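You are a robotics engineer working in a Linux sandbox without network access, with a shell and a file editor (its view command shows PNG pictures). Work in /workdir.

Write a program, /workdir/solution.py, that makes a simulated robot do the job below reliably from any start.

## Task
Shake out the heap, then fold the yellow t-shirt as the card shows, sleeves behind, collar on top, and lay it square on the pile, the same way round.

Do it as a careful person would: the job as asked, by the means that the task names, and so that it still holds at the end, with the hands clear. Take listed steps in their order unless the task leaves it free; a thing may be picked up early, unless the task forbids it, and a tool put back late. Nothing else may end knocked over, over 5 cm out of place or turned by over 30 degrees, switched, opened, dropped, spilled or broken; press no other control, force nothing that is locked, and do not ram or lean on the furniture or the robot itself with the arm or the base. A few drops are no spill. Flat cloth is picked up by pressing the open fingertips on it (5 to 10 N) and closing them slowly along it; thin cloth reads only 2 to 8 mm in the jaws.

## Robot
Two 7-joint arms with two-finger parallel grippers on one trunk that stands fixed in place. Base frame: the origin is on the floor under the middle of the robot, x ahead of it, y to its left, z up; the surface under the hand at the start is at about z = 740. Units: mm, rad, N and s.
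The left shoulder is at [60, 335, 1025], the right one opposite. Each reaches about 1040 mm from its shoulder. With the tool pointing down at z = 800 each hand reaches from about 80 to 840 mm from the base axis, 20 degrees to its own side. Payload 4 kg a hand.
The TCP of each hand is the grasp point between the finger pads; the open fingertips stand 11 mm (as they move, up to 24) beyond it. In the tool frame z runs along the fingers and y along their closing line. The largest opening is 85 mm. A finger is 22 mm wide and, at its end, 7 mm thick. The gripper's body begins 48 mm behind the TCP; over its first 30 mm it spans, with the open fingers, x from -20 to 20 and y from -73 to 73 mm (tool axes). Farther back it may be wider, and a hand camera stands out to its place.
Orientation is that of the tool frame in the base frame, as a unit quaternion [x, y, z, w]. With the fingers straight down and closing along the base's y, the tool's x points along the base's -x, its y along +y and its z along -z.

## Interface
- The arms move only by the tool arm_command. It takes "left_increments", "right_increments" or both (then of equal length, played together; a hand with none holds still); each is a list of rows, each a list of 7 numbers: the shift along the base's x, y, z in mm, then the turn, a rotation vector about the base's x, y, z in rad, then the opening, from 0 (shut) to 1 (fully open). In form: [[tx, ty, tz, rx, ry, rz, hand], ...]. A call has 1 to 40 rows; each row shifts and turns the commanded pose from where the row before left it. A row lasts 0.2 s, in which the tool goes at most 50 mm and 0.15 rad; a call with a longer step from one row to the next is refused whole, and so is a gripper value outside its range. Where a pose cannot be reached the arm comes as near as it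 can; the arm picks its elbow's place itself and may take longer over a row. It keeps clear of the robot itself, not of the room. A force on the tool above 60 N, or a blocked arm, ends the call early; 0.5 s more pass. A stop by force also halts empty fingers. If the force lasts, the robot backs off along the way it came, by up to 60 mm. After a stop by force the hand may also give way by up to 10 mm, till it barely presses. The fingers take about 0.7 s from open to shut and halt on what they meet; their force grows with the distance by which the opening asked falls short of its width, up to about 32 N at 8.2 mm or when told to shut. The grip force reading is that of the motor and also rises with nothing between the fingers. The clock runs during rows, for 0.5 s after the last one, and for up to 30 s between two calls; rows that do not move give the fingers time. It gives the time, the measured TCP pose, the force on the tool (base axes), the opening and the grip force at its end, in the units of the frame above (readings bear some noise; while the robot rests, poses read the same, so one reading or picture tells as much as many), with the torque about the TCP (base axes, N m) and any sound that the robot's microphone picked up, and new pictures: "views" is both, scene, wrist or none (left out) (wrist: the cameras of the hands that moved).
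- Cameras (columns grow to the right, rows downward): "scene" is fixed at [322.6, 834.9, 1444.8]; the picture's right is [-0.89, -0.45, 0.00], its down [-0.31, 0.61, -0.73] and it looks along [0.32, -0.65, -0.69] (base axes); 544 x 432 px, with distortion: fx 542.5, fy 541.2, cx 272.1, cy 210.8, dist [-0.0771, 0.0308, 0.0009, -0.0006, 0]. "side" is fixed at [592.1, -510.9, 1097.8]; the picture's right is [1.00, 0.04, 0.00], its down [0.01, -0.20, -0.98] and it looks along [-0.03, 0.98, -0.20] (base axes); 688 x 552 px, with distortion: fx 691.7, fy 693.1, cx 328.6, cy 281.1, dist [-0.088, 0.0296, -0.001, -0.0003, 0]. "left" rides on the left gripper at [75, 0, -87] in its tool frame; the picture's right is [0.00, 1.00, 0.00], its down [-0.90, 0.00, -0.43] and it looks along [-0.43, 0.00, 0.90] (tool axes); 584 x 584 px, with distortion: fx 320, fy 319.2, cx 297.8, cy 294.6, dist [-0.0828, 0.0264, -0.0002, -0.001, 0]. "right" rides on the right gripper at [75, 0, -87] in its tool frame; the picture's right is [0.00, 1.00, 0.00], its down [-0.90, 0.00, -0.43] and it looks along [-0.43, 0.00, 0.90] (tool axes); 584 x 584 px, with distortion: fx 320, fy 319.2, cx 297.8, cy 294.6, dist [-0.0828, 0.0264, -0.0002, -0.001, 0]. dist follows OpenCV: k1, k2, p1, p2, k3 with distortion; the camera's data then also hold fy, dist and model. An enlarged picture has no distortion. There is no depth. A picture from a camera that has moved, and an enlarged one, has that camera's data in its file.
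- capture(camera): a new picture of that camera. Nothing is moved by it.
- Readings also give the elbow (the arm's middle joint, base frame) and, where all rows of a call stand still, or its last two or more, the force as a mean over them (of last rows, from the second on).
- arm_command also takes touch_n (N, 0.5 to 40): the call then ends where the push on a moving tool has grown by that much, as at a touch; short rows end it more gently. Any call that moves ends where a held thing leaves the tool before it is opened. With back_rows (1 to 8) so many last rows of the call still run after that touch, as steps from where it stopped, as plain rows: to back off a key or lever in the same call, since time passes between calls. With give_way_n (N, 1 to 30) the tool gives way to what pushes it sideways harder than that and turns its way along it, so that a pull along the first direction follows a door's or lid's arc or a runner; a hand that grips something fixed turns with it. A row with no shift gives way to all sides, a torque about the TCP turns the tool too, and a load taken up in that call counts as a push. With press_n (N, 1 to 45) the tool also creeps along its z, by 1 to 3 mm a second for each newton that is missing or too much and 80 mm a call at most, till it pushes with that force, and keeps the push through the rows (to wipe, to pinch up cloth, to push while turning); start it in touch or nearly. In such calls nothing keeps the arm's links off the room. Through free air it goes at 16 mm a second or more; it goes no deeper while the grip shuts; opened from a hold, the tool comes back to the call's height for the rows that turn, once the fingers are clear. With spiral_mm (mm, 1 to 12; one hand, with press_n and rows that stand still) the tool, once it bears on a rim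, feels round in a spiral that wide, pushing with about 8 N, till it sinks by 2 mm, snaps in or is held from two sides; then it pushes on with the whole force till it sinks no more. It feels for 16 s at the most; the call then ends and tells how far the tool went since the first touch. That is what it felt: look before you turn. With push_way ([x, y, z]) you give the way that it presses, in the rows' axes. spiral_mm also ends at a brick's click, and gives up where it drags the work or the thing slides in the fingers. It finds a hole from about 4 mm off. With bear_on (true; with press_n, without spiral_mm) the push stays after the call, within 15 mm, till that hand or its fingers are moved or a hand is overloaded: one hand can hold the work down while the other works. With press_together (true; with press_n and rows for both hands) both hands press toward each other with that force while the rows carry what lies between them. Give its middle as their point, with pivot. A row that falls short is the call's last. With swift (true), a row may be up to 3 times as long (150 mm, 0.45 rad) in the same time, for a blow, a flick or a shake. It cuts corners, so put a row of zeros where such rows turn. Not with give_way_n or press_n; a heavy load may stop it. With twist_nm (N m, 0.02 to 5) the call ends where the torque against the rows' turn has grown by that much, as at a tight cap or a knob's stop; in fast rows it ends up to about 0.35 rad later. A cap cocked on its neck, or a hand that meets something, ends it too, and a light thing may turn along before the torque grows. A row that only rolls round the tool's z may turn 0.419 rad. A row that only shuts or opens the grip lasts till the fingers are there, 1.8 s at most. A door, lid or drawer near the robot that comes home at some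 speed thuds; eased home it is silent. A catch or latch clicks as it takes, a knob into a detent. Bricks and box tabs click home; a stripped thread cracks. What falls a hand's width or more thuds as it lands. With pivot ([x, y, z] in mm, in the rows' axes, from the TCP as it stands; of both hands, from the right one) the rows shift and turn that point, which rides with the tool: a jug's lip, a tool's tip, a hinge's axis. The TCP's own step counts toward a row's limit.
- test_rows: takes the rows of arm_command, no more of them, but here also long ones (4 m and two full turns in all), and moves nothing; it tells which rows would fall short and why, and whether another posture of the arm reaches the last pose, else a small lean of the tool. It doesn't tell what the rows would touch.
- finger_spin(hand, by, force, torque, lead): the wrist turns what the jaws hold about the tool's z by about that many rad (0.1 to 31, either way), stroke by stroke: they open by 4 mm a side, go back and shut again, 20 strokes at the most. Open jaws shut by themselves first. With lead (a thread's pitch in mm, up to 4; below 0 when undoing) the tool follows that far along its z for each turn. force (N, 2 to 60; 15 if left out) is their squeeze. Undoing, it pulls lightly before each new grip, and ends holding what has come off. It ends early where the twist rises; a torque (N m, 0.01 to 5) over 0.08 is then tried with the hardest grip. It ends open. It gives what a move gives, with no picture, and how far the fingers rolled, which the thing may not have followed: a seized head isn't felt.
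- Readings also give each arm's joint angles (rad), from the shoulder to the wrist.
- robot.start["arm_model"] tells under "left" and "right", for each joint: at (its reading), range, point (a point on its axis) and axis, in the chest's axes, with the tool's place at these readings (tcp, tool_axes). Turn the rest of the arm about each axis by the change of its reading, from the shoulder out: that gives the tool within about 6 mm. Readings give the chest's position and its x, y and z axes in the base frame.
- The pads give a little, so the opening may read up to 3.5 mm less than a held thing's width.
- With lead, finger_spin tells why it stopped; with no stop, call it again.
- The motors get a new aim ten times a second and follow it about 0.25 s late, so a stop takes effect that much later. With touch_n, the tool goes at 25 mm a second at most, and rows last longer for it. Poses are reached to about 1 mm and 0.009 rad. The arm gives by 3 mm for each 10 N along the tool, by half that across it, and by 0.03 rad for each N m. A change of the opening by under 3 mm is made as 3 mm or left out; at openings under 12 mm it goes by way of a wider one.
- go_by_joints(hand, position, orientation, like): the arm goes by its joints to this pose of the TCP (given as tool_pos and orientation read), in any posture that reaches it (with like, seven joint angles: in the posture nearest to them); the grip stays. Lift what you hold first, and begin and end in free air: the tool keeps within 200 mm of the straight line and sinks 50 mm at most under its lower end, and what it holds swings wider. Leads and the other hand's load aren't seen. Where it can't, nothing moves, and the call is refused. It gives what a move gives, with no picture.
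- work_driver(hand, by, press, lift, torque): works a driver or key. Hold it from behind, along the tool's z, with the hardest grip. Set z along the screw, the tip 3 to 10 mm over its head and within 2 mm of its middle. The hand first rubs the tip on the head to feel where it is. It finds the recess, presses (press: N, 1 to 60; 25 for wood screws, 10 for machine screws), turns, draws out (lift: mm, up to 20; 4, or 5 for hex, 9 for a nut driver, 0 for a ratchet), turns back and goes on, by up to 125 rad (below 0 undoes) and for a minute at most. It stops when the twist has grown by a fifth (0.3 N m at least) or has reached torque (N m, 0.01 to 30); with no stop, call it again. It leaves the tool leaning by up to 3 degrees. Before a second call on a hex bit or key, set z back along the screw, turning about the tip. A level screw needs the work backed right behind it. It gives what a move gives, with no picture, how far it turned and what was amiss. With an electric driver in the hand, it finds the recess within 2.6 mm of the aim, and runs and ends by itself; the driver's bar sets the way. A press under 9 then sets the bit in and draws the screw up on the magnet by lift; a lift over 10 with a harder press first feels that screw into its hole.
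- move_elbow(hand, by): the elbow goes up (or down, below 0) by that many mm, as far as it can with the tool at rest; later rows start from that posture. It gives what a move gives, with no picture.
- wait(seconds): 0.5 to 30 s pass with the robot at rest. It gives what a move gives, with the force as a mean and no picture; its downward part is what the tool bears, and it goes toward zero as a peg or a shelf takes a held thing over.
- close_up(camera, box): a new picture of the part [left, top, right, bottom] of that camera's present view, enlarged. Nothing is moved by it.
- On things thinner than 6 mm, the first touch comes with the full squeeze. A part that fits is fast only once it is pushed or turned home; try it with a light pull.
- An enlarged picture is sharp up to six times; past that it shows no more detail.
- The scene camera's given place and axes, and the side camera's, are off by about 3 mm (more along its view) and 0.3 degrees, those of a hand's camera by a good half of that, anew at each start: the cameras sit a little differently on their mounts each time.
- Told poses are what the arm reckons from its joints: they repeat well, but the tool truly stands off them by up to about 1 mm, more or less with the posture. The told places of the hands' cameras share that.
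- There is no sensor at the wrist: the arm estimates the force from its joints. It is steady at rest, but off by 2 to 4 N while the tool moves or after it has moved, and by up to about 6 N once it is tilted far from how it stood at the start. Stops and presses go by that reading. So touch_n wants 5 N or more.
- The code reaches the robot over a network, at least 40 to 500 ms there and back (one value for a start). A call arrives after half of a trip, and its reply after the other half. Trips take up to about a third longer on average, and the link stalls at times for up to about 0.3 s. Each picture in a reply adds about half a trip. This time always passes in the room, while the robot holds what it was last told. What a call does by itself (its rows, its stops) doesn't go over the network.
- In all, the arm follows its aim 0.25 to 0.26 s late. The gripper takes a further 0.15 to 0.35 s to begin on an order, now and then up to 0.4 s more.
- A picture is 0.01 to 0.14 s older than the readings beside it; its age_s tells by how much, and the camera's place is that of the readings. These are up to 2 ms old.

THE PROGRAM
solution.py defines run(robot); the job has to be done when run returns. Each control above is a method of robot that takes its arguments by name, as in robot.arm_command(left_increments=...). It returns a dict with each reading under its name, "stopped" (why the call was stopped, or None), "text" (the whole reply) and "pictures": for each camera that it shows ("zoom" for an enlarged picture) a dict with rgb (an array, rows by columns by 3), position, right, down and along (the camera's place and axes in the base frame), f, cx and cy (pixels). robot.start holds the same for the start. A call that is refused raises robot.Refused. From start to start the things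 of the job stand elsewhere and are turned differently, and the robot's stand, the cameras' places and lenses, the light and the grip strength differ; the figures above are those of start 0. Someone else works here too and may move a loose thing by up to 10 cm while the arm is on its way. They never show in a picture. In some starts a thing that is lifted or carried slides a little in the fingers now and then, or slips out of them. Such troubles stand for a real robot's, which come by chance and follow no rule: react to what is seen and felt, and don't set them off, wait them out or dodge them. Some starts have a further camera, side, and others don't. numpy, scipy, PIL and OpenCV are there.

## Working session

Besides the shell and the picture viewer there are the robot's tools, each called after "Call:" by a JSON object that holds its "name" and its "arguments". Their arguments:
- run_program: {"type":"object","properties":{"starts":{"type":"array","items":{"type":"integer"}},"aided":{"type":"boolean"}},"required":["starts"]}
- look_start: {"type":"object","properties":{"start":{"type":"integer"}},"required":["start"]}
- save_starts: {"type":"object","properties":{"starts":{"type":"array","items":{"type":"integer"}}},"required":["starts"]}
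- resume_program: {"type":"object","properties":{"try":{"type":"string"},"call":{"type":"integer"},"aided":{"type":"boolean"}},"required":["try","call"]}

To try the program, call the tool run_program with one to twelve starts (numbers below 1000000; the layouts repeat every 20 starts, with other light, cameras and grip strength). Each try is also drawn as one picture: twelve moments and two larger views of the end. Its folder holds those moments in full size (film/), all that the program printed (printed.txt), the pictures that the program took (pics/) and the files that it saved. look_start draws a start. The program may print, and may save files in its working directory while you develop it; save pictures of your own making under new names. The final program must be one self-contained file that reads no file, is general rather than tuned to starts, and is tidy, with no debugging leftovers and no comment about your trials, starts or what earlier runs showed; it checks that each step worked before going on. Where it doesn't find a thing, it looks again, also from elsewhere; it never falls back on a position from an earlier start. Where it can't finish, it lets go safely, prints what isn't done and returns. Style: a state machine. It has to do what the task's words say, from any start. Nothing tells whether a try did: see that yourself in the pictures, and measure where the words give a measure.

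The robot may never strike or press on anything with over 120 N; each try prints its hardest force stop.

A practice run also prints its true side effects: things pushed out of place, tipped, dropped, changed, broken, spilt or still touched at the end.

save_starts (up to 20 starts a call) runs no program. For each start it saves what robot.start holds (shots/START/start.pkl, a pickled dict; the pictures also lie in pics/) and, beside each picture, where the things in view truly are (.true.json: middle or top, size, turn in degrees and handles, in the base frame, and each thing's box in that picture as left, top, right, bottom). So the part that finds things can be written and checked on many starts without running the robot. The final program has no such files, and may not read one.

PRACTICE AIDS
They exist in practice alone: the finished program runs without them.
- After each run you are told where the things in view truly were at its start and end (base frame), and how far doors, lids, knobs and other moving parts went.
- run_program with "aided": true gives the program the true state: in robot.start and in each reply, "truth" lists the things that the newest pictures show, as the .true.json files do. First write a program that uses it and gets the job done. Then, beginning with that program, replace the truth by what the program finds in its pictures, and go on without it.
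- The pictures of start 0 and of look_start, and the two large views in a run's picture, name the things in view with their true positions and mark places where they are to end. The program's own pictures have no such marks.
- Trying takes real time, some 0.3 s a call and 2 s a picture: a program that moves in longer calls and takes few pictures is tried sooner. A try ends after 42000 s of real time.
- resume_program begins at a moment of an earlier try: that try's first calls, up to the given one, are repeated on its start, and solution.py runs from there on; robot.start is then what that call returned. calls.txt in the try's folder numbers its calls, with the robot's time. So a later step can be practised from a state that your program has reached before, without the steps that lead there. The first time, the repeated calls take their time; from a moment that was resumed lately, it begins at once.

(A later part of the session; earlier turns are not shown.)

```bash
cd /workdir; cat src/d_job.py | head -520
```

```text
# --------------------------------------------------------------------- job

SIDES = (-1, 1)                               # the robot's right, then its left
UPPER_HALF = np.arange(60.0, 221.0, 20.0)     # stations below the collar at which the width is read


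class State(enum.Enum):
    SURVEY = "find the pile, the card and the table's edge"
    ASSESS = "find the shirt"
    SHAKE = "shake out the heap"
    SPREAD = "lay the shirt flat, face down"
    FOLD_SLEEVE = "fold a side in with its sleeve"
    FOLD_CORNER = "fold a side in at the hem"
    FOLD_HEM = "fold the hem up to the collar"
    TURN_OVER = "turn the shirt over onto the pile"
    INSPECT = "check the shirt on the pile"
    LAY_AGAIN = "lay the shirt square on the pile"
    DONE = "done"


class GiveUp(Exception):
    """The job can't be finished."""


def both(frame, along, z, spacing, yaws, leans=((0.0, 0.0), (0.0, 0.0))):
    """Poses of the two hands side by side across the frame, the left one on its left."""
    return {hand: within_reach(hand, pose(frame.at(along, side * spacing / 2), z, yaw, lean))
            for hand, side, yaw, lean in zip(HANDS, (1, -1), yaws, leans)}


def at_height(points, z):
    return np.column_stack([points, np.full(len(points), z)])


class Job:
    MAX_VISITS = {State.SHAKE: 5, State.SPREAD: 8, State.TURN_OVER: 5}
    RIGHT_REST = pose((470, -150), 1020, 30, unit(30) * 5)
    TIP_GRIP = (50.0, 20.0)         # opening, and how far in from the edge the pinch is set
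    HEM_GRIP = (40.0, 16.0)
    CROSS_GRIP = (28.0, 10.0)
    SLEEVE_GRIP = (32.0, 10.0)
    CORNER_GRIP = (28.0, 8.0)
    STRIP_GRIP, STRIP_SPACING = (36.0, 13.0), 110.0
    PACKET_GRIP, PACKET_SPACING = (56.0, 16.0), 110.0
    PILE_GRIP = (36.0, 10.0)         # shallow, so as not to catch the shirt below
    SHAKE_SPACING = 440.0
    SHAKE_PATH = ((165, 1175), (175, 1080), (310, 910), (450, 815), (570, 790))
    CARD_MARGIN = 10.0
    FIRST_HALF_WIDTH, STRIP_WIDTH = 98.0, 181.0
    SIDE_SLANT = 0.05
    SIDE_APEX = (0.42, 1.0)
    SIDE_RELEASE = 40.0
    SIDE_GIVE = 7.0
    CORNER_TURN, CORNER_OVER, CORNER_SHORT = 45.0, {-1: 12.0, 1: 12.0}, 16.0
    CORNER_APEX, CORNER_RELEASE = 48.0, (15.0, 26.0)
    HEM_FOLD, HEM_BEND, HEM_ASKEW = 213.0, 15.0, 8.0
    HEM_RELEASE = (50.0, 14.0)
    PACKET_TILTS, PACKET_TOE = (-15.0, 20.0), 12.0
    PILE_LEAN, PILE_FAR, PILE_DIP, PILE_BOW, PILE_NEAR = 10.0, 150.0, 20.0, 30.0, -119.0
    PILE_ASIDE = -4.0
    PILE_RELEASE = (56.0, 36.0, 34.0, 0.0)

    def __init__(self, robot):
        self.robot = robot
        self.arms = Arms(robot)
        self.visits = dict.fromkeys(State, 0)
        self.pile = self.pile_top = self.card = self.edge = None
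        self.cloth = self.hem = self.top = self.look_again = None
        self.side = None
        self.corners_done = set()
        self.face_up = self.face_known = False

    def run(self):
        steps = {State.SURVEY: self.survey, State.ASSESS: self.assess, State.SHAKE: self.shake,
                 State.SPREAD: self.spread, State.FOLD_SLEEVE: self.fold_sleeve,
                 State.FOLD_CORNER: self.fold_corner, State.FOLD_HEM: self.fold_hem,
                 State.TURN_OVER: self.turn_over, State.INSPECT: self.inspect,
                 State.LAY_AGAIN: self.lay_again}
        state = State.SURVEY
        try:
            while state is not State.DONE:
                self.visits[state] += 1
                if self.visits[state] > self.MAX_VISITS.get(state, 16):
                    raise GiveUp("it was tried too often")
                try:
                    state = self.attempt(state, steps[state])
                except (Trouble, self.robot.Refused) as trouble:
                    print(f"Trouble in '{state.value}': {trouble}.")
                    self.put_down()
                    state = State.SURVEY if self.pile is None else State.ASSESS
        except GiveUp as reason:
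            self.put_down()
            print(f"Not done: {state.value}, and what follows it: {reason}.")

    def attempt(self, state, step):
        """Do a step and tell the next; a missed pinch is tried again after a new look."""
        try:
            return step()
        except Missed as missed:
            print(f"Missed in '{state.value}': {missed}.")
            if state in (State.SHAKE, State.SPREAD) or self.arms.misses > 3:
                return State.ASSESS
            self.look_again()
            return state

    def grip(self, usual):
        """Opening and inset of a pinch; each miss makes them larger."""
        return np.add(usual, np.multiply((6, 9), self.arms.misses % 4))

    # ---- looking

    def look(self, y=390.0, level=TABLE + 2):
        """The shirt, seen by the left hand's camera from above the table at that y, or from elsewhere."""
        self.look_again = partial(self.look, y, level)
        for point in ((492, y), (502, 600), (462, 150)):
            over = within_reach("left", pose(point, 1200, 0, (8, 0)))
            self.arms.move(Way({"left": over, "right": self.RIGHT_REST}, opening=FULL_OPENING))
            self.arms.unwind()
            cloth = Plan(self.arms.picture("left"), level).shirt()
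            if cloth is not None:
                low, high = cloth.outline.min(0) - 40, cloth.outline.max(0) + 40
                corners = list(itertools.product(*zip(low, high)))
                cloth = Plan(self.arms.picture("left", at_height(corners, level)), level).shirt()
            if cloth is not None:
                self.cloth = cloth
                return cloth
        raise GiveUp("the shirt isn't to be seen on the table")

    def view_pile(self, point):
        """An enlarged picture of the pile's place from above that point."""
        over = within_reach("right", pose(point - [58, 0], 1130, 0, (8, 0)))
        self.arms.move(Way({"right": over}, opening=FULL_OPENING))
        self.arms.unwind()
        corners = [self.pile.at(along, across) for along in (-170, 170) for across in (-170, 170)]
        return self.arms.picture("right", at_height(corners, self.pile_top))

    def find_pile(self):
        """Place, direction and height of the top shirt, from two views a step apart."""
        self.pile_top = self.pile_top or TABLE + 50
        for point in ((440, -60), (560, -200), (620, 20)):
            over = within_reach("right", pose(point, 1110, 0, (10, 0)))
            self.arms.move(Way({"right": over}, opening=FULL_OPENING))
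            top = Plan(self.arms.picture("right"), self.pile_top).pile_top()
            if top is None:
                continue
            self.pile = top.box(0)
            pictures = [self.view_pile(self.pile.origin + [0, step]) for step in (-130, 0)]
            tops = [Plan(picture, self.pile_top).pile_top() for picture in pictures]
            if None in tops:
                continue
            eyes = [np.asarray(picture["position"]) for picture in pictures]
            rays = [(top.middle - eye[:2]) / (eye[2] - self.pile_top) for top, eye in zip(tops, eyes)]
            self.pile_top += (tops[0].middle[1] - tops[1].middle[1]) / (rays[0][1] - rays[1][1])
            top = Plan(pictures[1], self.pile_top).pile_top()
            self.pile_top += 9      # the outline lies below the rounded top
            boxes = [top.box(about) for about in (0, 90, 180, 270)]
            self.pile = max((box for box in boxes if box.length > box.width), key=top.neckline)
            return
        self.pile = None
        raise GiveUp("the pile isn't to be seen")

    def level_at(self, point):
        return self.pile_top if self.pile.distance(point) < 30 else TABLE

    def free_depth(self, low, high):
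        """The x up to which the table is free between these values of y."""
        near = self.card[(self.card[:, 1] > low) & (self.card[:, 1] < high)]
        return near[:, 0].min(initial=850.0)

    def flat_place(self):
        """Where the hem is to lie: clear of card and pile, within reach, and the collar on the table."""
        board = Box(self.pile.origin, self.pile.angle, 255, 255)
        best = (math.inf, None)
        for angle, y in itertools.product(range(-20, 21, 2), range(300, 521, 10)):
            line = Frame(np.array([self.edge + 16.0, y]), angle)
            line.origin[1] -= 220 * line.ahead[1]
            along, across = line.local(self.card)
            room = along[abs(across) < SHIRT_WIDTH / 2 + 12].min(initial=math.inf) - self.CARD_MARGIN
            hem = Frame(line.at(min(room, SHIRT_LENGTH)), angle)
            tips = np.array([hem.at(SLEEVE_TIP[0] - SHIRT_LENGTH, side * SLEEVE_TIP[1]) for side in (-1, 1)])
            right_side = [tips[0], hem.at(-280, -210), *(hem.at(-s, -SHIRT_WIDTH / 2) for s in (0, 80, 160))]
            reach, wrist = (norm(hem.at(-15, across) - SHOULDERS["right"][:2]) for across in (-60, -325))
            overhang = self.edge - hem.at(-SHIRT_LENGTH)[0]
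            cost = (0.5 * max(overhang + 15, 0) + 0.6 * max(overhang - 35, 0)
                    + 0.8 * max(self.edge + 40 - tips[:, 0].min(), 0)
                    + 10 * max(25 - board.distance(right_side).min(), 0)
                    + 0.6 * max(wrist - 730, 0) + 10 * max(reach - 975, 0) + 0.4 * abs(angle) + 0.02 * y)
            if cost < best[0]:
                best = (cost, hem)
        return best[1]

    def find_top(self, hem):
        """The middle of the flat shirt's top edge, pointing down to the hem."""
        axis = self.cloth.middle_line(hem, np.arange(-230.0, -39.0, 10.0))
        along, across = axis.local(self.cloth.outline)
        points = [self.cloth.outline[np.argmin(np.where(abs(across - side * 55) < 35, along, 0))]
                  for side in (-1, 1)]
        neck = np.mean(points, 0)
        if neck[0] < self.edge + 2:
            return Frame(axis.at(-SHIRT_LENGTH + 5), axis.angle)
        return Frame(neck, heading(axis.at(-60) - neck))

    def lies_flat(self, hem):
        """Whether the shirt lies fully open, its hem away from the robot."""
        if abs(wrap(hem.angle)) > 30:
            return False
        top = self.find_top(hem)
        length = top.local(hem.origin)[0]
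        body = self.cloth.sides(top, np.arange(210.0, length - 30, 10.0))
        across = top.local(self.cloth.outline)[1]
        return (length > SHIRT_LENGTH - 50 and np.ptp(body, axis=1).min() > SHIRT_WIDTH - 30
                and min(across.max(), -across.min()) > SHIRT_WIDTH / 2 - 5)

    def shows_front(self, hem):
        """Whether the open shirt's deep front neckline is on top."""
        cloth, toward_top = self.cloth, Frame(hem.origin, hem.angle + 180)
        neck = hem.at(-SHIRT_LENGTH)
        if neck[0] < self.edge - 15:
            # A collar that droops over the table's edge shows only from the robot's side.
            self.arms.move(Way({"left": within_reach("left", pose((262, neck[1] + 30), 1000, 135))}))
            cloth = Plan(self.arms.picture("left"), TABLE + 2).shirt() or cloth
        return cloth.neckline(toward_top) > 0.52

    # ---- moving cloth

    def put_down(self):
        """Lay whatever is still held on the free part of the table, and lift the hands."""
        arms = self.arms
        for _ in range(3):
            try:
                held = [hand for hand in HANDS if arms.holds(hand)]
                idle = [hand for hand in HANDS if hand not in held]
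                if idle:
                    arms.move(Way(arms.offset(idle), opening=40),
                              Way({h: arms.offset([h], up=max(900 - arms.pose[h][2], 0))[h] for h in idle}))
                if held:
                    self.lay_loose(held)
                return
            except (Trouble, self.robot.Refused) as trouble:
                print(f"Trouble in putting the shirt down: {trouble}.")

    def lay_loose(self, held):
        arms = self.arms
        middle = np.mean([arms.pose[hand][:3] for hand in held], 0)
        if middle[2] > TABLE + 80 or self.pile.distance(middle[:2]) < 30:
            if len(held) == 1:
                aside = self.RIGHT_REST if held == ["left"] else pose((420, 700), 1100, 0)
                arms.move(Way({"right" if held == ["left"] else "left": aside}))
            arms.move(*(Way(arms.offset(held, place - middle[:2], z - middle[2]))
                        for place, z in ((middle[:2], 1150), (np.array([520, 230]), 1150),
                                         (np.array([520, 470]), TABLE + 40))))
        arms.let_go(held, 50)

    def shake_between(self, poses):
        """Flick what hangs from both hands to and fro."""
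        back = {hand: shifted(target, (-70, 0)) for hand, target in poses.items()}
        self.arms.carry(*(Way(p, step=140) for p in (poses, back, back, poses, poses, back, back, poses, poses)),
                        swift=True)

    def arc(self, goals, height, count):
        """Ways along an arch of that height from where the hands are."""
        ways = []
        for part in np.linspace(0, 1, count + 1)[1:]:
            share = 0.3 * (1 - math.cos(math.pi * part)) + 0.4 * part
            lift = height * math.sin(math.pi * part)
            start = self.arms.pose
            ways.append(Way({hand: within_reach(hand, shifted(start[hand] + (goal - start[hand]) * share, up=lift))
                             for hand, goal in goals.items()}))
        return ways

    def sideways_line(self, y):
        """A line along the table's free strip, with the left hand to go on its far side."""
        middle = min((self.edge + self.free_depth(170, 520)) / 2 - 12, 535)
        return Frame(np.array([middle, y]), -90)

    # ---- states

    def survey(self):
        self.arms.move(Way({"left": pose((492, 400), 1200, 0, (8, 0)), "right": self.RIGHT_REST},
                           opening=FULL_OPENING))
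        plan = Plan(self.arms.picture("left"), TABLE)
        self.edge = plan.table_edge()
        self.card = plan.card()
        if self.card is None:
            self.card = np.empty((0, 2))
        self.find_pile()
        if abs(wrap(self.pile.angle)) > 60:
            raise GiveUp("the pile points a way that the hands can't lay a shirt")
        return State.ASSESS

    def assess(self):
        cloth = self.look()
        hem = self.hem = cloth.hem()
        if hem is None:
            return State.SHAKE
        extent = -hem.local(cloth.outline)[0].min()
        short = extent < SHIRT_LENGTH - 80 and hem.at(-extent)[0] > self.edge + 10
        if not self.face_known:
            # A top that has flopped over and shows the front lies on the shirt's back.
            self.face_up = cloth.neckline(hem) < 0.4 if short else self.shows_front(hem)
        if self.face_up or short or not self.lies_flat(hem):
            return State.SPREAD
        self.top = self.find_top(hem)
        self.side, self.corners_done = -1, set()
        return State.FOLD_SLEEVE

    def shake(self):
        arms = self.arms
        self.face_known = False
        pairs = self.cloth.corner_pairs()
        if not pairs:
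            raise GiveUp("the heap shows no corners to take it by")
        corners = sorted(pairs[(self.visits[State.SHAKE] - 1) // 2 % len(pairs)], key=lambda p: -p[1])
        line = heading(corners[0] - corners[1])
        yaw = line if line < 150 else line - 180
        opening, inset = self.grip(self.TIP_GRIP)
        points = [corners[0] - unit(line) * inset, corners[1] + unit(line) * inset]
        targets = {hand: pinch_pose(hand, point, self.level_at(point), yaw)
                   for hand, point in zip(HANDS, points)}
        arms.pinch(targets, opening, clearance=135)
        yaws = np.array([yaw + 90 - line, np.clip(targets["right"][3], -90, 100)])
        front = Frame(np.array([520.0, 380.0]), 0)
        spacing, high = min(norm(points[0] - points[1]) + 80, 400), 1185
        arms.move(Way(arms.offset(HANDS, up=50), step=25), Way(both(front, 0, high, spacing, yaws)))
        slack = arms.tension()
        while spacing < self.SHAKE_SPACING and arms.tension() - slack < 4.0:
            spacing = min(spacing + 50, self.SHAKE_SPACING)
            arms.move(Way(both(front, 0, high, spacing, yaws)))
        if arms.tension() - slack >= 4.0:
            spacing -= 25
        self.shake_between(both(front, 0, high, spacing, yaws))
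        line = self.sideways_line(0)
        leans = (unit(0) * 20, unit(75) * 36)
        turned = yaws - [85, 0]
        arms.move(Way(both(Frame(line.at(-300), -45), 0, high, spacing, yaws - [45, 0], ((0, 0), leans[1]))),
                  *(Way(both(line, -y, z, np.interp(z, (790, 910, 1080), (320, spacing - 20, spacing)), turned, leans))
                    for y, z in self.SHAKE_PATH))
        arms.let_go(HANDS, 60)
        return State.ASSESS

    def spread(self):
        arms, hem = self.arms, self.hem
        self.face_known = False
        place = self.flat_place()
        # Which hand takes which corner decides the face that comes to lie on top.
        crossed = self.face_up
        line = hem.angle + (-90 if crossed else 90)
        direct = abs(wrap(line - 90)) < 115
        if not direct:
            crossed, line = not crossed, line + 180
        line = 90 + wrap(line - 90)
        opening, inset = self.grip(self.CROSS_GRIP if crossed else self.HEM_GRIP)
        sides = np.array([-1, 1] if crossed else [1, -1])
        if crossed:
            # A pinch across the very corner turns over without leaving a band along the hem.
            outline = self.cloth.rounded(4)
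            outward = [unit(hem.angle + side * 45) for side in sides]
            points = [outline[np.argmax(outline @ way)] - way * inset for way in outward]
            askew = sides * 45
            yaws = line - 180 * (line + askew > 165)
            held, sweep = (inset + opening / 2) * 0.7 + 30, 30
            spacing = min(SHIRT_WIDTH - 1.41 * (inset + opening / 4), norm(points[0] - points[1]) + 10)
        else:
            yaws = np.full(2, line if line < 135 else line - 180)
            points = self.cloth.grip_points(hem, inset, np.ptp(self.cloth.sides(hem, [-25])) - 44)
            askew = np.array([0, 40 if line > 135 else 0])
            held, sweep = inset + opening / 2, 0
            spacing = norm(points[0] - points[1])
            spacing += np.clip(SHIRT_WIDTH - 48 - spacing, -4, 12)
        targets = {hand: pinch_pose(hand, point, TABLE, yaw)
                   for hand, point, yaw in zip(HANDS, points, yaws + askew)}
        arms.pinch(targets, opening)
        yaws = yaws + 90 - line
        start_yaws = np.array([targets[hand][3] for hand in HANDS])
        front = Frame(np.array([480.0, 370.0]), 0)
        halfway = Frame((np.mean(points, 0) + [520, 370]) / 2, 0.4 * (line - 90))
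        arms.move(Way(arms.offset(HANDS, up=40), step=20),
                  Way(both(halfway, 0, 930, spacing, 0.4 * start_yaws + 0.6 * yaws, ((0, 0), unit(60) * 20))),
                  Way(both(front, 0, 1220, spacing, yaws)))
        self.shake_between(both(front, 0, 1220, spacing, yaws))
        if not direct:
            line = self.sideways_line(230)
            arms.move(*(Way(both(line, along, z, spacing, yaws - 90))
                        for along, z in ((-200, 1210), (-260, 1120), (-230, 950), (0, TABLE + 25))))
            arms.let_go(HANDS, opening)
            self.face_up, self.face_known = self.face_up != crossed, True
            return State.ASSESS
        behind = Frame(place.at((self.edge - 55 - place.origin[0]) / place.ahead[0]), 0)
        yaws_there, leans = yaws + place.angle, (place.ahead * 20, (0, 0))
        end = Way(both(place, -held, TABLE + 12, spacing, yaws_there, leans), step=25)
        arms.carry(Way(both(behind, 0, 1200, spacing, yaws)), Way(both(behind, 0, 1050, spacing, yaws)),
                   Way(both(place, -held - 60, 800, spacing, yaws_there, leans), step=110), end, swift=True)
        arms.let_go(HANDS, opening, place.ahead * sweep)
        return State.ASSESS

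    def reach(self, side, stations):
        """How far out that side of the shirt lies, at these distances below its top."""
        return side * self.cloth.sides(self.top, stations)[:, max(side, 0)]

    def strip_width(self):
        return float(np.median(self.reach(-1, UPPER_HALF) + self.reach(1, UPPER_HALF)))

    def hem_corner(self, side):
        """The outermost point of that side near the hem, and how far out it lies."""
        outline = self.cloth.rounded(6)
        outline = outline[self.top.local(outline)[0] > 280]
        if not len(outline):
            raise Trouble("the shirt no longer lies at full length")
        corner = outline[np.argmax(outline @ (self.top.left * side + 0.2 * self.top.ahead))]
        return corner, side * self.top.local(corner)[1]

    def next_fold(self):
        """Look, and tell what is still to be folded in."""
        self.look()
        for self.side in SIDES:
            if self.reach(self.side, UPPER_HALF[:5]).max() > FOLDED_WIDTH / 2 + 40:
                return State.FOLD_SLEEVE
        self.top.origin = self.cloth.middle_line(self.top, UPPER_HALF).at(140) - 140 * self.top.ahead
        width = self.strip_width()
        if abs(width - FOLDED_WIDTH) > 50:
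            raise Trouble("the sides didn't fold in to the card's width")
        for self.side in SIDES:
            if self.hem_corner(self.side)[1] - width / 2 > (40 if self.side in self.corners_done else 5):
                return State.FOLD_CORNER
        self.top = self.cloth.middle_line(self.top, UPPER_HALF)
        return State.FOLD_HEM

    def carry_edge(self, ways, opening, sweep=(0.0, 0.0)):
        """Carry what the left hand holds and let go; the next look tells if it slipped out early."""
        with contextlib.suppress(Slipped):
            self.arms.move(*ways)
        self.arms.let_go(["left"], opening, sweep)
        return self.next_fold()

    def fold_sleeve(self):
        """Carry the sleeve across; the side follows it most of the way to the hem."""
        top, side = self.top, self.side
        out = top.left * side
        opening, inset = self.grip(self.SLEEVE_GRIP)
        board = Box(self.pile.origin, self.pile.angle, 250, 250)
        outline = self.cloth.rounded(10)
        outline = outline[(top.local(outline)[0] < 200) & (outline[:, 0] > self.edge + 25)]
        point = outline[np.argmax(outline @ out)] - out * inset
        while board.distance(point + out * opening / 2) < 18:
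            point -= out * 3
        self.arms.pinch({"left": pinch_pose("left", point, TABLE, top.angle)}, opening)
        half = self.FIRST_HALF_WIDTH
        if side == SIDES[1]:
            # The second side makes up the width, as far as the collar stays in the middle.
            half = np.clip(self.STRIP_WIDTH - np.median(self.reach(-side, UPPER_HALF[:3])), 80, 96)
        radius = side * top.local(point)[1] - half - self.SIDE_GIVE
        across = -2 * radius * (out + top.ahead * self.SIDE_SLANT)
        share, rise = self.SIDE_APEX
        path = ((0.3 * share, 0.65 * rise * radius), (share, rise * radius), (1, self.SIDE_RELEASE))
        return self.carry_edge([Way({"left": pose(point + across * part, TABLE + z, top.angle)}, step=28)
                                for part, z in path], opening)

    def fold_corner(self):
        top, side = self.top, self.side
        out = top.left * side
        opening, inset = self.grip(self.CORNER_GRIP)
        corner, reach = self.hem_corner(side)
        self.arms.pinch({"left": pinch_pose("left", corner - out * inset, TABLE, top.angle, 28)}, opening)
        self.corners_done.add(side)
        length = self.cloth.ends(top, 0, 40)[1]
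        across = (self.strip_width() - min(reach + 20, SHIRT_WIDTH / 2) + inset + opening / 2 + 2
                  - self.CORNER_OVER[side])
        height, sweep = self.CORNER_RELEASE
        goal = pose(top.at(length - self.CORNER_SHORT, side * across), TABLE + height,
                    top.angle + side * self.CORNER_TURN, top.ahead * 22 + out * 35)
        return self.carry_edge(self.arc({"left": goal}, self.CORNER_APEX, 8), opening, -out * sweep)

    def fold_hem(self):
        arms, top = self.arms, self.top
        opening, inset = self.grip(self.STRIP_GRIP)
        points = self.cloth.grip_points(top, inset, self.STRIP_SPACING)
        targets = {hand: pinch_pose(hand, point, TABLE + 3, top.angle + 90, tilt)
                   for hand, point, tilt in zip(HANDS, points, self.PACKET_TILTS)}
        arms.pinch(targets, opening)
        height, sweep = self.HEM_RELEASE
        held_at = top.local(np.mean(points, 0))[0] - opening / 2
        goals = {}
        for hand, side, tilt in zip(HANDS, (1, -1), self.PACKET_TILTS):
            place = top.at(2 * self.HEM_FOLD - held_at + self.HEM_BEND + side * self.HEM_ASKEW / 2,
                           side * (self.STRIP_SPACING / 2 - 1))
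            yaw = 2 * (top.angle + 90) - targets[hand][3]
            goals[hand] = within_reach(hand, pose(place, TABLE + height, yaw, unit(yaw) * tilt))
        try:
            arms.carry(*self.arc(goals, 145 - height / 2, 12))
        except Slipped as slipped:
            print(f"The hem slipped and is laid back: {slipped}.")
            back = {hand: shifted(target, top.ahead * -opening / 2, 15) for hand, target in targets.items()}
            arms.move(*self.arc(back, 0.3 * norm(back["left"][:2] - arms.pose["left"][:2]), 12))
            arms.let_go(HANDS, opening, top.ahead * 15)
            return self.next_fold()
        arms.let_go(HANDS, opening, top.ahead * -sweep)
        cloth = self.look(top.at(FOLDED_LENGTH)[1], TABLE + 14)
        if abs(cloth.box(top.angle).length - FOLDED_LENGTH) > 60:
            raise Trouble("the hem didn't come to lie at the collar")
        return State.TURN_OVER

    def lay_on_pile(self, toward_fold, level, grip, thickness=1.0):
        """Lift the packet by its fold and draw it onto the pile from the far side."""
        arms = self.arms
        opening, inset = grip
        fold = self.cloth.ends(toward_fold, 0, 50)[1]
        axis = self.cloth.middle_line(toward_fold, fold - np.arange(20.0, 171.0, 10.0))
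        left, right = sorted(self.cloth.grip_points(axis, inset, self.PACKET_SPACING), key=lambda p: -p[1])
        start = Frame((left + right) / 2, wrap(axis.angle, 180))
        targets = {hand: pinch_pose(hand, point, level, start.angle + 90, tilt)
                   for hand, point, tilt in zip(HANDS, (left, right), self.PACKET_TILTS)}
        arms.pinch(targets, opening, thickness=thickness)
        tilts = np.array([targets[hand][4:] @ start.left for hand in HANDS])
        skew = (left - right) @ axis.ahead
        held = inset + opening / 2
        hanging = FOLDED_LENGTH + 5 - held
        high = self.pile_top + hanging + 40

        def over(frame, along, z, collar, toe=1.0, lean=0.0):
            """The hands' poses with the collar lying behind (-1), below (0) or ahead of them (1)."""
```

```bash
cd /workdir; sed -n 520,580p src/d_job.py; cat src/b_vision.py
```

```text
            """The hands' poses with the collar lying behind (-1), below (0) or ahead of them (1)."""
            leans = [frame.left * tilt + frame.ahead * lean
                     for tilt in tilts + np.array([-1, 1]) * self.PACKET_TOE * toe]
            poses = both(frame, along, z, self.PACKET_SPACING, [frame.angle + 90] * 2, leans)
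            # Each hand keeps its own distance from the collar, so that the shirt hangs plumb.
            turn = math.pi / 2 * collar
            return {hand: shifted(poses[hand], frame.ahead * -math.sin(turn) * side * skew / 2,
                                  math.cos(turn) * side * skew / 2) for hand, side in zip(HANDS, (1, -1))}

        pile = Frame(self.pile.at(0, self.PILE_ASIDE), self.pile.angle)
        collar = -round(axis.ahead @ start.ahead)
        arms.carry(Way(over(start, 8 * collar, level + 37, collar, 0), step=18),
                   Way(over(start, 50 * collar, level + 132, collar / 2, 0.5)),
                   Way(over(start, 70 * collar, high, 0)), Way(over(pile, self.PILE_FAR, high, 0), step=35))
        # The ends dip behind the pile; its edge then draws both halves taut.
        opening, height, sweep, rise = self.PILE_RELEASE
        first, last = np.array([self.PILE_FAR, hanging - self.PILE_DIP]), np.array([held + self.PILE_NEAR, height])
        ways = []
        for part in np.linspace(0, 1, 9):
            along, z = first + (last - first) * part + [0, 0.63 * self.PILE_BOW * math.sin(math.pi * part)]
            ways.append(Way(over(pile, along, self.pile_top + z, part, 1 - part, self.PILE_LEAN * part), step=20))
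        arms.carry(*ways)
        arms.let_go(HANDS, opening, pile.ahead * -sweep, rise)
        return State.INSPECT

    def turn_over(self):
        self.find_pile()
        return self.lay_on_pile(self.top, TABLE + 8, self.PACKET_GRIP, 1.0 if self.arms.misses else 4.0)

    def look_on_pile(self):
        self.look_again = self.look_on_pile
        self.arms.move(Way({"left": pose((600, 400), 1000, 45)}, opening=FULL_OPENING))
        self.cloth = Plan(self.view_pile(self.pile.origin), self.pile_top + 16).shirt()
        if self.cloth is None:
            raise Trouble("the shirt isn't on the pile")
        return self.cloth

    def inspect(self):
        cloth = self.look_on_pile()
        box = cloth.box(self.pile.angle)
        along, across = self.pile.local(box.origin)
        turn = wrap(box.angle - self.pile.angle)
        print(f"On the pile: {box.width:.0f} x {box.length:.0f}, at {along:.0f}, {across:.0f},"
              f" turn {turn:.0f}; neck {cloth.neckline(self.pile):.2f}.")
        if max(abs(along), abs(across), 2 * abs(turn)) > 15 and self.visits[State.LAY_AGAIN] < 2:
            return State.LAY_AGAIN
        return State.DONE

    def lay_again(self):
        return self.lay_on_pile(self.cloth.box(self.pile.angle + 180), self.pile_top + 10, self.PILE_GRIP)


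def run(robot):
    Job(robot).run()
# ------------------------------------------------------------------ vision

PLAN_ORIGIN = np.array([150.0, -350.0])     # plan views: rows are x, columns y, 1 mm each
PLAN_SHAPE = (850, 1350)


def project(picture, points):
    offset = np.asarray(points, np.float32) - np.float32(picture["position"])
    depth = np.maximum(offset @ np.float32(picture["along"]), 1.0)
    u = offset @ np.float32(picture["right"]) / depth
    v = offset @ np.float32(picture["down"]) / depth
    if picture.get("dist") is not None:
        k1, k2, p1, p2 = (float(k) for k in picture["dist"][:4])
        r2 = np.minimum(u * u + v * v, 3.0)
        gain = 1 + k1 * r2 + k2 * r2 * r2
        u, v = (u * gain + 2 * p1 * u * v + p2 * (r2 + 2 * u * u),
                v * gain + p1 * (r2 + 2 * v * v) + 2 * p2 * u * v)
    pixels = [picture["f"] * u + picture["cx"], picture.get("fy", picture["f"]) * v + picture["cy"]]
    return np.stack(pixels, -1).astype(np.float32)


def largest_patch(mask):
    """The mask's largest patch, without specks and holes."""
    mask = cv2.morphologyEx(mask.astype(np.uint8), cv2.MORPH_OPEN, np.ones((3, 3), np.uint8))
    contours, _ = cv2.findContours(mask, cv2.RETR_EXTERNAL, cv2.CHAIN_APPROX_NONE)
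    patch = np.zeros_like(mask)
    if contours:
        cv2.drawContours(patch, [max(contours, key=cv2.contourArea)], -1, 1, -1)
    return patch


def outline_of(mask):
    contours, _ = cv2.findContours(mask, cv2.RETR_EXTERNAL, cv2.CHAIN_APPROX_NONE)
    return max(contours, key=len)[:, 0, ::-1] + PLAN_ORIGIN


def disc(radius):
    return cv2.getStructuringElement(cv2.MORPH_ELLIPSE, (2 * radius + 1,) * 2)


class Plan:
    """A picture redrawn as seen from straight above, true to scale at one height."""

    def __init__(self, picture, height):
        rows, columns = np.indices(PLAN_SHAPE, np.float32)
        points = np.dstack([rows + PLAN_ORIGIN[0], columns + PLAN_ORIGIN[1], rows * 0 + height])
        self.rgb = cv2.remap(np.float32(picture["rgb"]), project(picture, points), None,
                             cv2.INTER_LINEAR)
        red, green, blue = np.moveaxis(cv2.GaussianBlur(self.rgb, (0, 0), 1.3), -1, 0)
        self.brightness = (red + green + blue) / 3
        self.hue = (green - blue) / np.maximum(red - blue, 10)
        self.warmth = (red - blue) / np.maximum(np.maximum(red, blue), 20)
        self.warm = (self.warmth > 0.3) & (red > 25)

    def wood(self, channel):
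        return float(np.percentile(channel[self.warm], 25)) if self.warm.any() else 0.5

    def shirt(self):
        """The yellow cloth, told from the browner table by its hue."""
        wood = self.wood(self.hue)
        yellow = self.hue[self.warm & (self.hue > wood + 0.12)]
        if len(yellow) < 4000:
            return None
        mask = largest_patch(self.warm & (self.hue > (wood + 0.02 + np.median(yellow)) / 2))
        return Cloth(mask, self.rgb) if mask.sum() > 8000 else None

    def pile_top(self):
        mask = largest_patch((self.warmth < -0.25) & (self.brightness > 20))
        return Cloth(mask, self.rgb) if mask.sum() > 15000 else None

    def card(self):
        """Outline points of the white card; those nearest the robot are its foot."""
        pale = (abs(self.warmth) < 0.6 * self.wood(self.warmth))
        pale &= self.brightness > 1.3 * self.wood(self.brightness)
        pale[:int(600 - PLAN_ORIGIN[0])] = False
        mask = largest_patch(cv2.morphologyEx(pale.astype(np.uint8), cv2.MORPH_CLOSE, disc(3)))
        return outline_of(mask)[::4] if mask.sum() > 1500 else None

    def table_edge(self):
        """The x of the table's near edge: the strongest step that runs all along y."""
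        first, last = (int(x - PLAN_ORIGIN[0]) for x in (270, 440))
        columns = slice(int(150 - PLAN_ORIGIN[1]), int(750 - PLAN_ORIGIN[1]))
        colour = np.dstack([self.hue * 3, self.warmth, np.log(self.brightness + 5)])
        colour = ndimage.uniform_filter1d(colour[first - 2:last + 2, columns], 15, axis=1)
        steps = np.median(np.linalg.norm(colour[4:] - colour[:-4], axis=2), axis=1)
        return PLAN_ORIGIN[0] + first + float(np.argmax(steps))


class Cloth:
    """The silhouette of a garment in a plan view, and what can be read from it."""

    def __init__(self, mask, rgb):
        self.mask, self.rgb = mask, rgb
        self.outline = outline_of(mask)
        self.points = np.argwhere(mask[::4, ::4]) * 4 + PLAN_ORIGIN
        self.middle = self.points.mean(0)
        self.area = float(mask.sum())

    def rounded(self, radius):
        """The outline without tips too slim for a fingertip."""
        return outline_of(largest_patch(cv2.morphologyEx(self.mask, cv2.MORPH_OPEN, disc(radius))))

    def sides(self, frame, stations):
        """Rows of the right and the left edge at these distances along the frame."""
        along, across = frame.local(self.outline)
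        slices = [across[abs(along - station) < 3] for station in stations]
        return np.array([(s.min(), s.max()) if len(s) else (0.0, 0.0) for s in slices])

    def ends(self, frame, across, band=9.0):
        """The rear and the front edge on the line that far to the left of the frame."""
        along, lateral = frame.local(self.outline)
        near = along[abs(lateral - across) < band]
        near = near if len(near) else along
        return np.median(near[near < near.min() + 12]), np.median(near[near > near.max() - 12])

    def middle_line(self, frame, stations):
        """That frame, moved to lie midway between the edges at these distances along it."""
        slope, offset = np.polyfit(stations, self.sides(frame, stations).mean(1), 1)
        return Frame(frame.at(0, offset), frame.angle + math.degrees(math.atan(slope)))

    def grip_points(self, frame, inset, spacing):
        """A left and a right point on the front edge, about its middle."""
        middle = self.sides(frame, [self.ends(frame, 0, 50)[1] - 28]).mean()
        return [frame.at(self.ends(frame, across)[1] - inset, across)
                for across in (middle + spacing / 2, middle - spacing / 2)]

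    def box(self, about):
        """The smallest rectangle round the garment, pointing nearest to that angle."""
        centre, size, angle = cv2.minAreaRect(np.float32(self.outline))
        quarters = round(wrap(about - angle) / 90)
        length, width = size[::-1] if quarters % 2 else size
        return Box(np.array(centre), wrap(angle + 90 * quarters), length, width)

    def corner_pairs(self):
        """Pairs of corners that stick out, the widest apart first."""
        outline = self.rounded(5)
        hull = cv2.convexHull(np.float32(outline))
        corners = cv2.approxPolyDP(hull, 8, True)[:, 0].astype(float)
        pairs = sorted(itertools.combinations(corners, 2), key=lambda p: -norm(p[0] - p[1]))
        return [pair for pair in pairs if norm(pair[0] - pair[1]) > 150]

    def hem(self):
        """The middle of the hem, facing out, if the shirt's lower part lies open."""
        depth, best = 120.0, (0.0, None)
        for angle in range(0, 360, 2):
            frame = Frame(self.middle, angle)
            along, across = frame.local(self.points)
            front = np.percentile(along, 99) + 2
            across = across[along > front - depth]
            middle = np.percentile(across, [3, 97]).mean()
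            inside = np.count_nonzero(abs(across - middle) < SHIRT_WIDTH / 2)
            overlap = inside / (SHIRT_WIDTH * depth / 16 + len(across) - inside)
            if overlap > best[0]:
                best = (overlap, Frame(frame.at(front, middle), angle))
        overlap, frame = best
        if overlap < 0.86:
            return None
        stations = np.arange(-120.0, 121.0, 20.0)
        slope, front = np.polyfit(stations, [self.ends(frame, s)[1] for s in stations], 1)
        middle = self.sides(frame, [front - 35]).mean()
        return Frame(frame.at(front, middle), wrap(frame.angle - math.degrees(math.atan(slope))))

    def neckline(self, frame):
        """How clearly (0 to 1) a front neckline shows that opens along the frame, on its line."""
        low, high = (np.int32(f(self.outline, 0) - PLAN_ORIGIN) for f in (np.min, np.max))
        window = np.s_[low[0]:high[0] + 1, low[1]:high[1] + 1]
        light = np.log(self.rgb[window][..., :2].sum(-1) + 8)
        inner = cv2.erode(self.mask, disc(4))[window]
        xx, xy, yy = (ndimage.gaussian_filter(light, 1.6, order=o) for o in ((2, 0), (1, 1), (0, 2)))
        grain = np.median(abs(xx + yy)[inner > 0])
        seams = {}
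        for angle in round(frame.angle) + np.arange(110, 251, 5):
            c, s = unit(angle)
            dark = (c * c * xx + 2 * c * s * xy + s * s * yy) / grain
            seams[angle] = np.pad(ndimage.maximum_filter(np.clip(dark / 3 - 0.5, 0, 1) * inner, 5), 80)
        height, width = light.shape
        centres = np.dstack(np.indices(light.shape)) + low + PLAN_ORIGIN
        near_line = abs(frame.local(centres)[1]) < 45
        best = 0.0
        for radius in (52, 56, 60, 64, 68):
            arc = []
            for angle, seam in seams.items():
                row, column = np.int32(np.round(unit(angle) * radius)) + 80
                arc.append(seam[row:row + height, column:column + width][near_line])
            thirds = [part.mean(0) for part in np.array_split(np.array(arc), 3)]
            best = max(best, float(np.min(thirds, 0).max(initial=0)))
        return best
```

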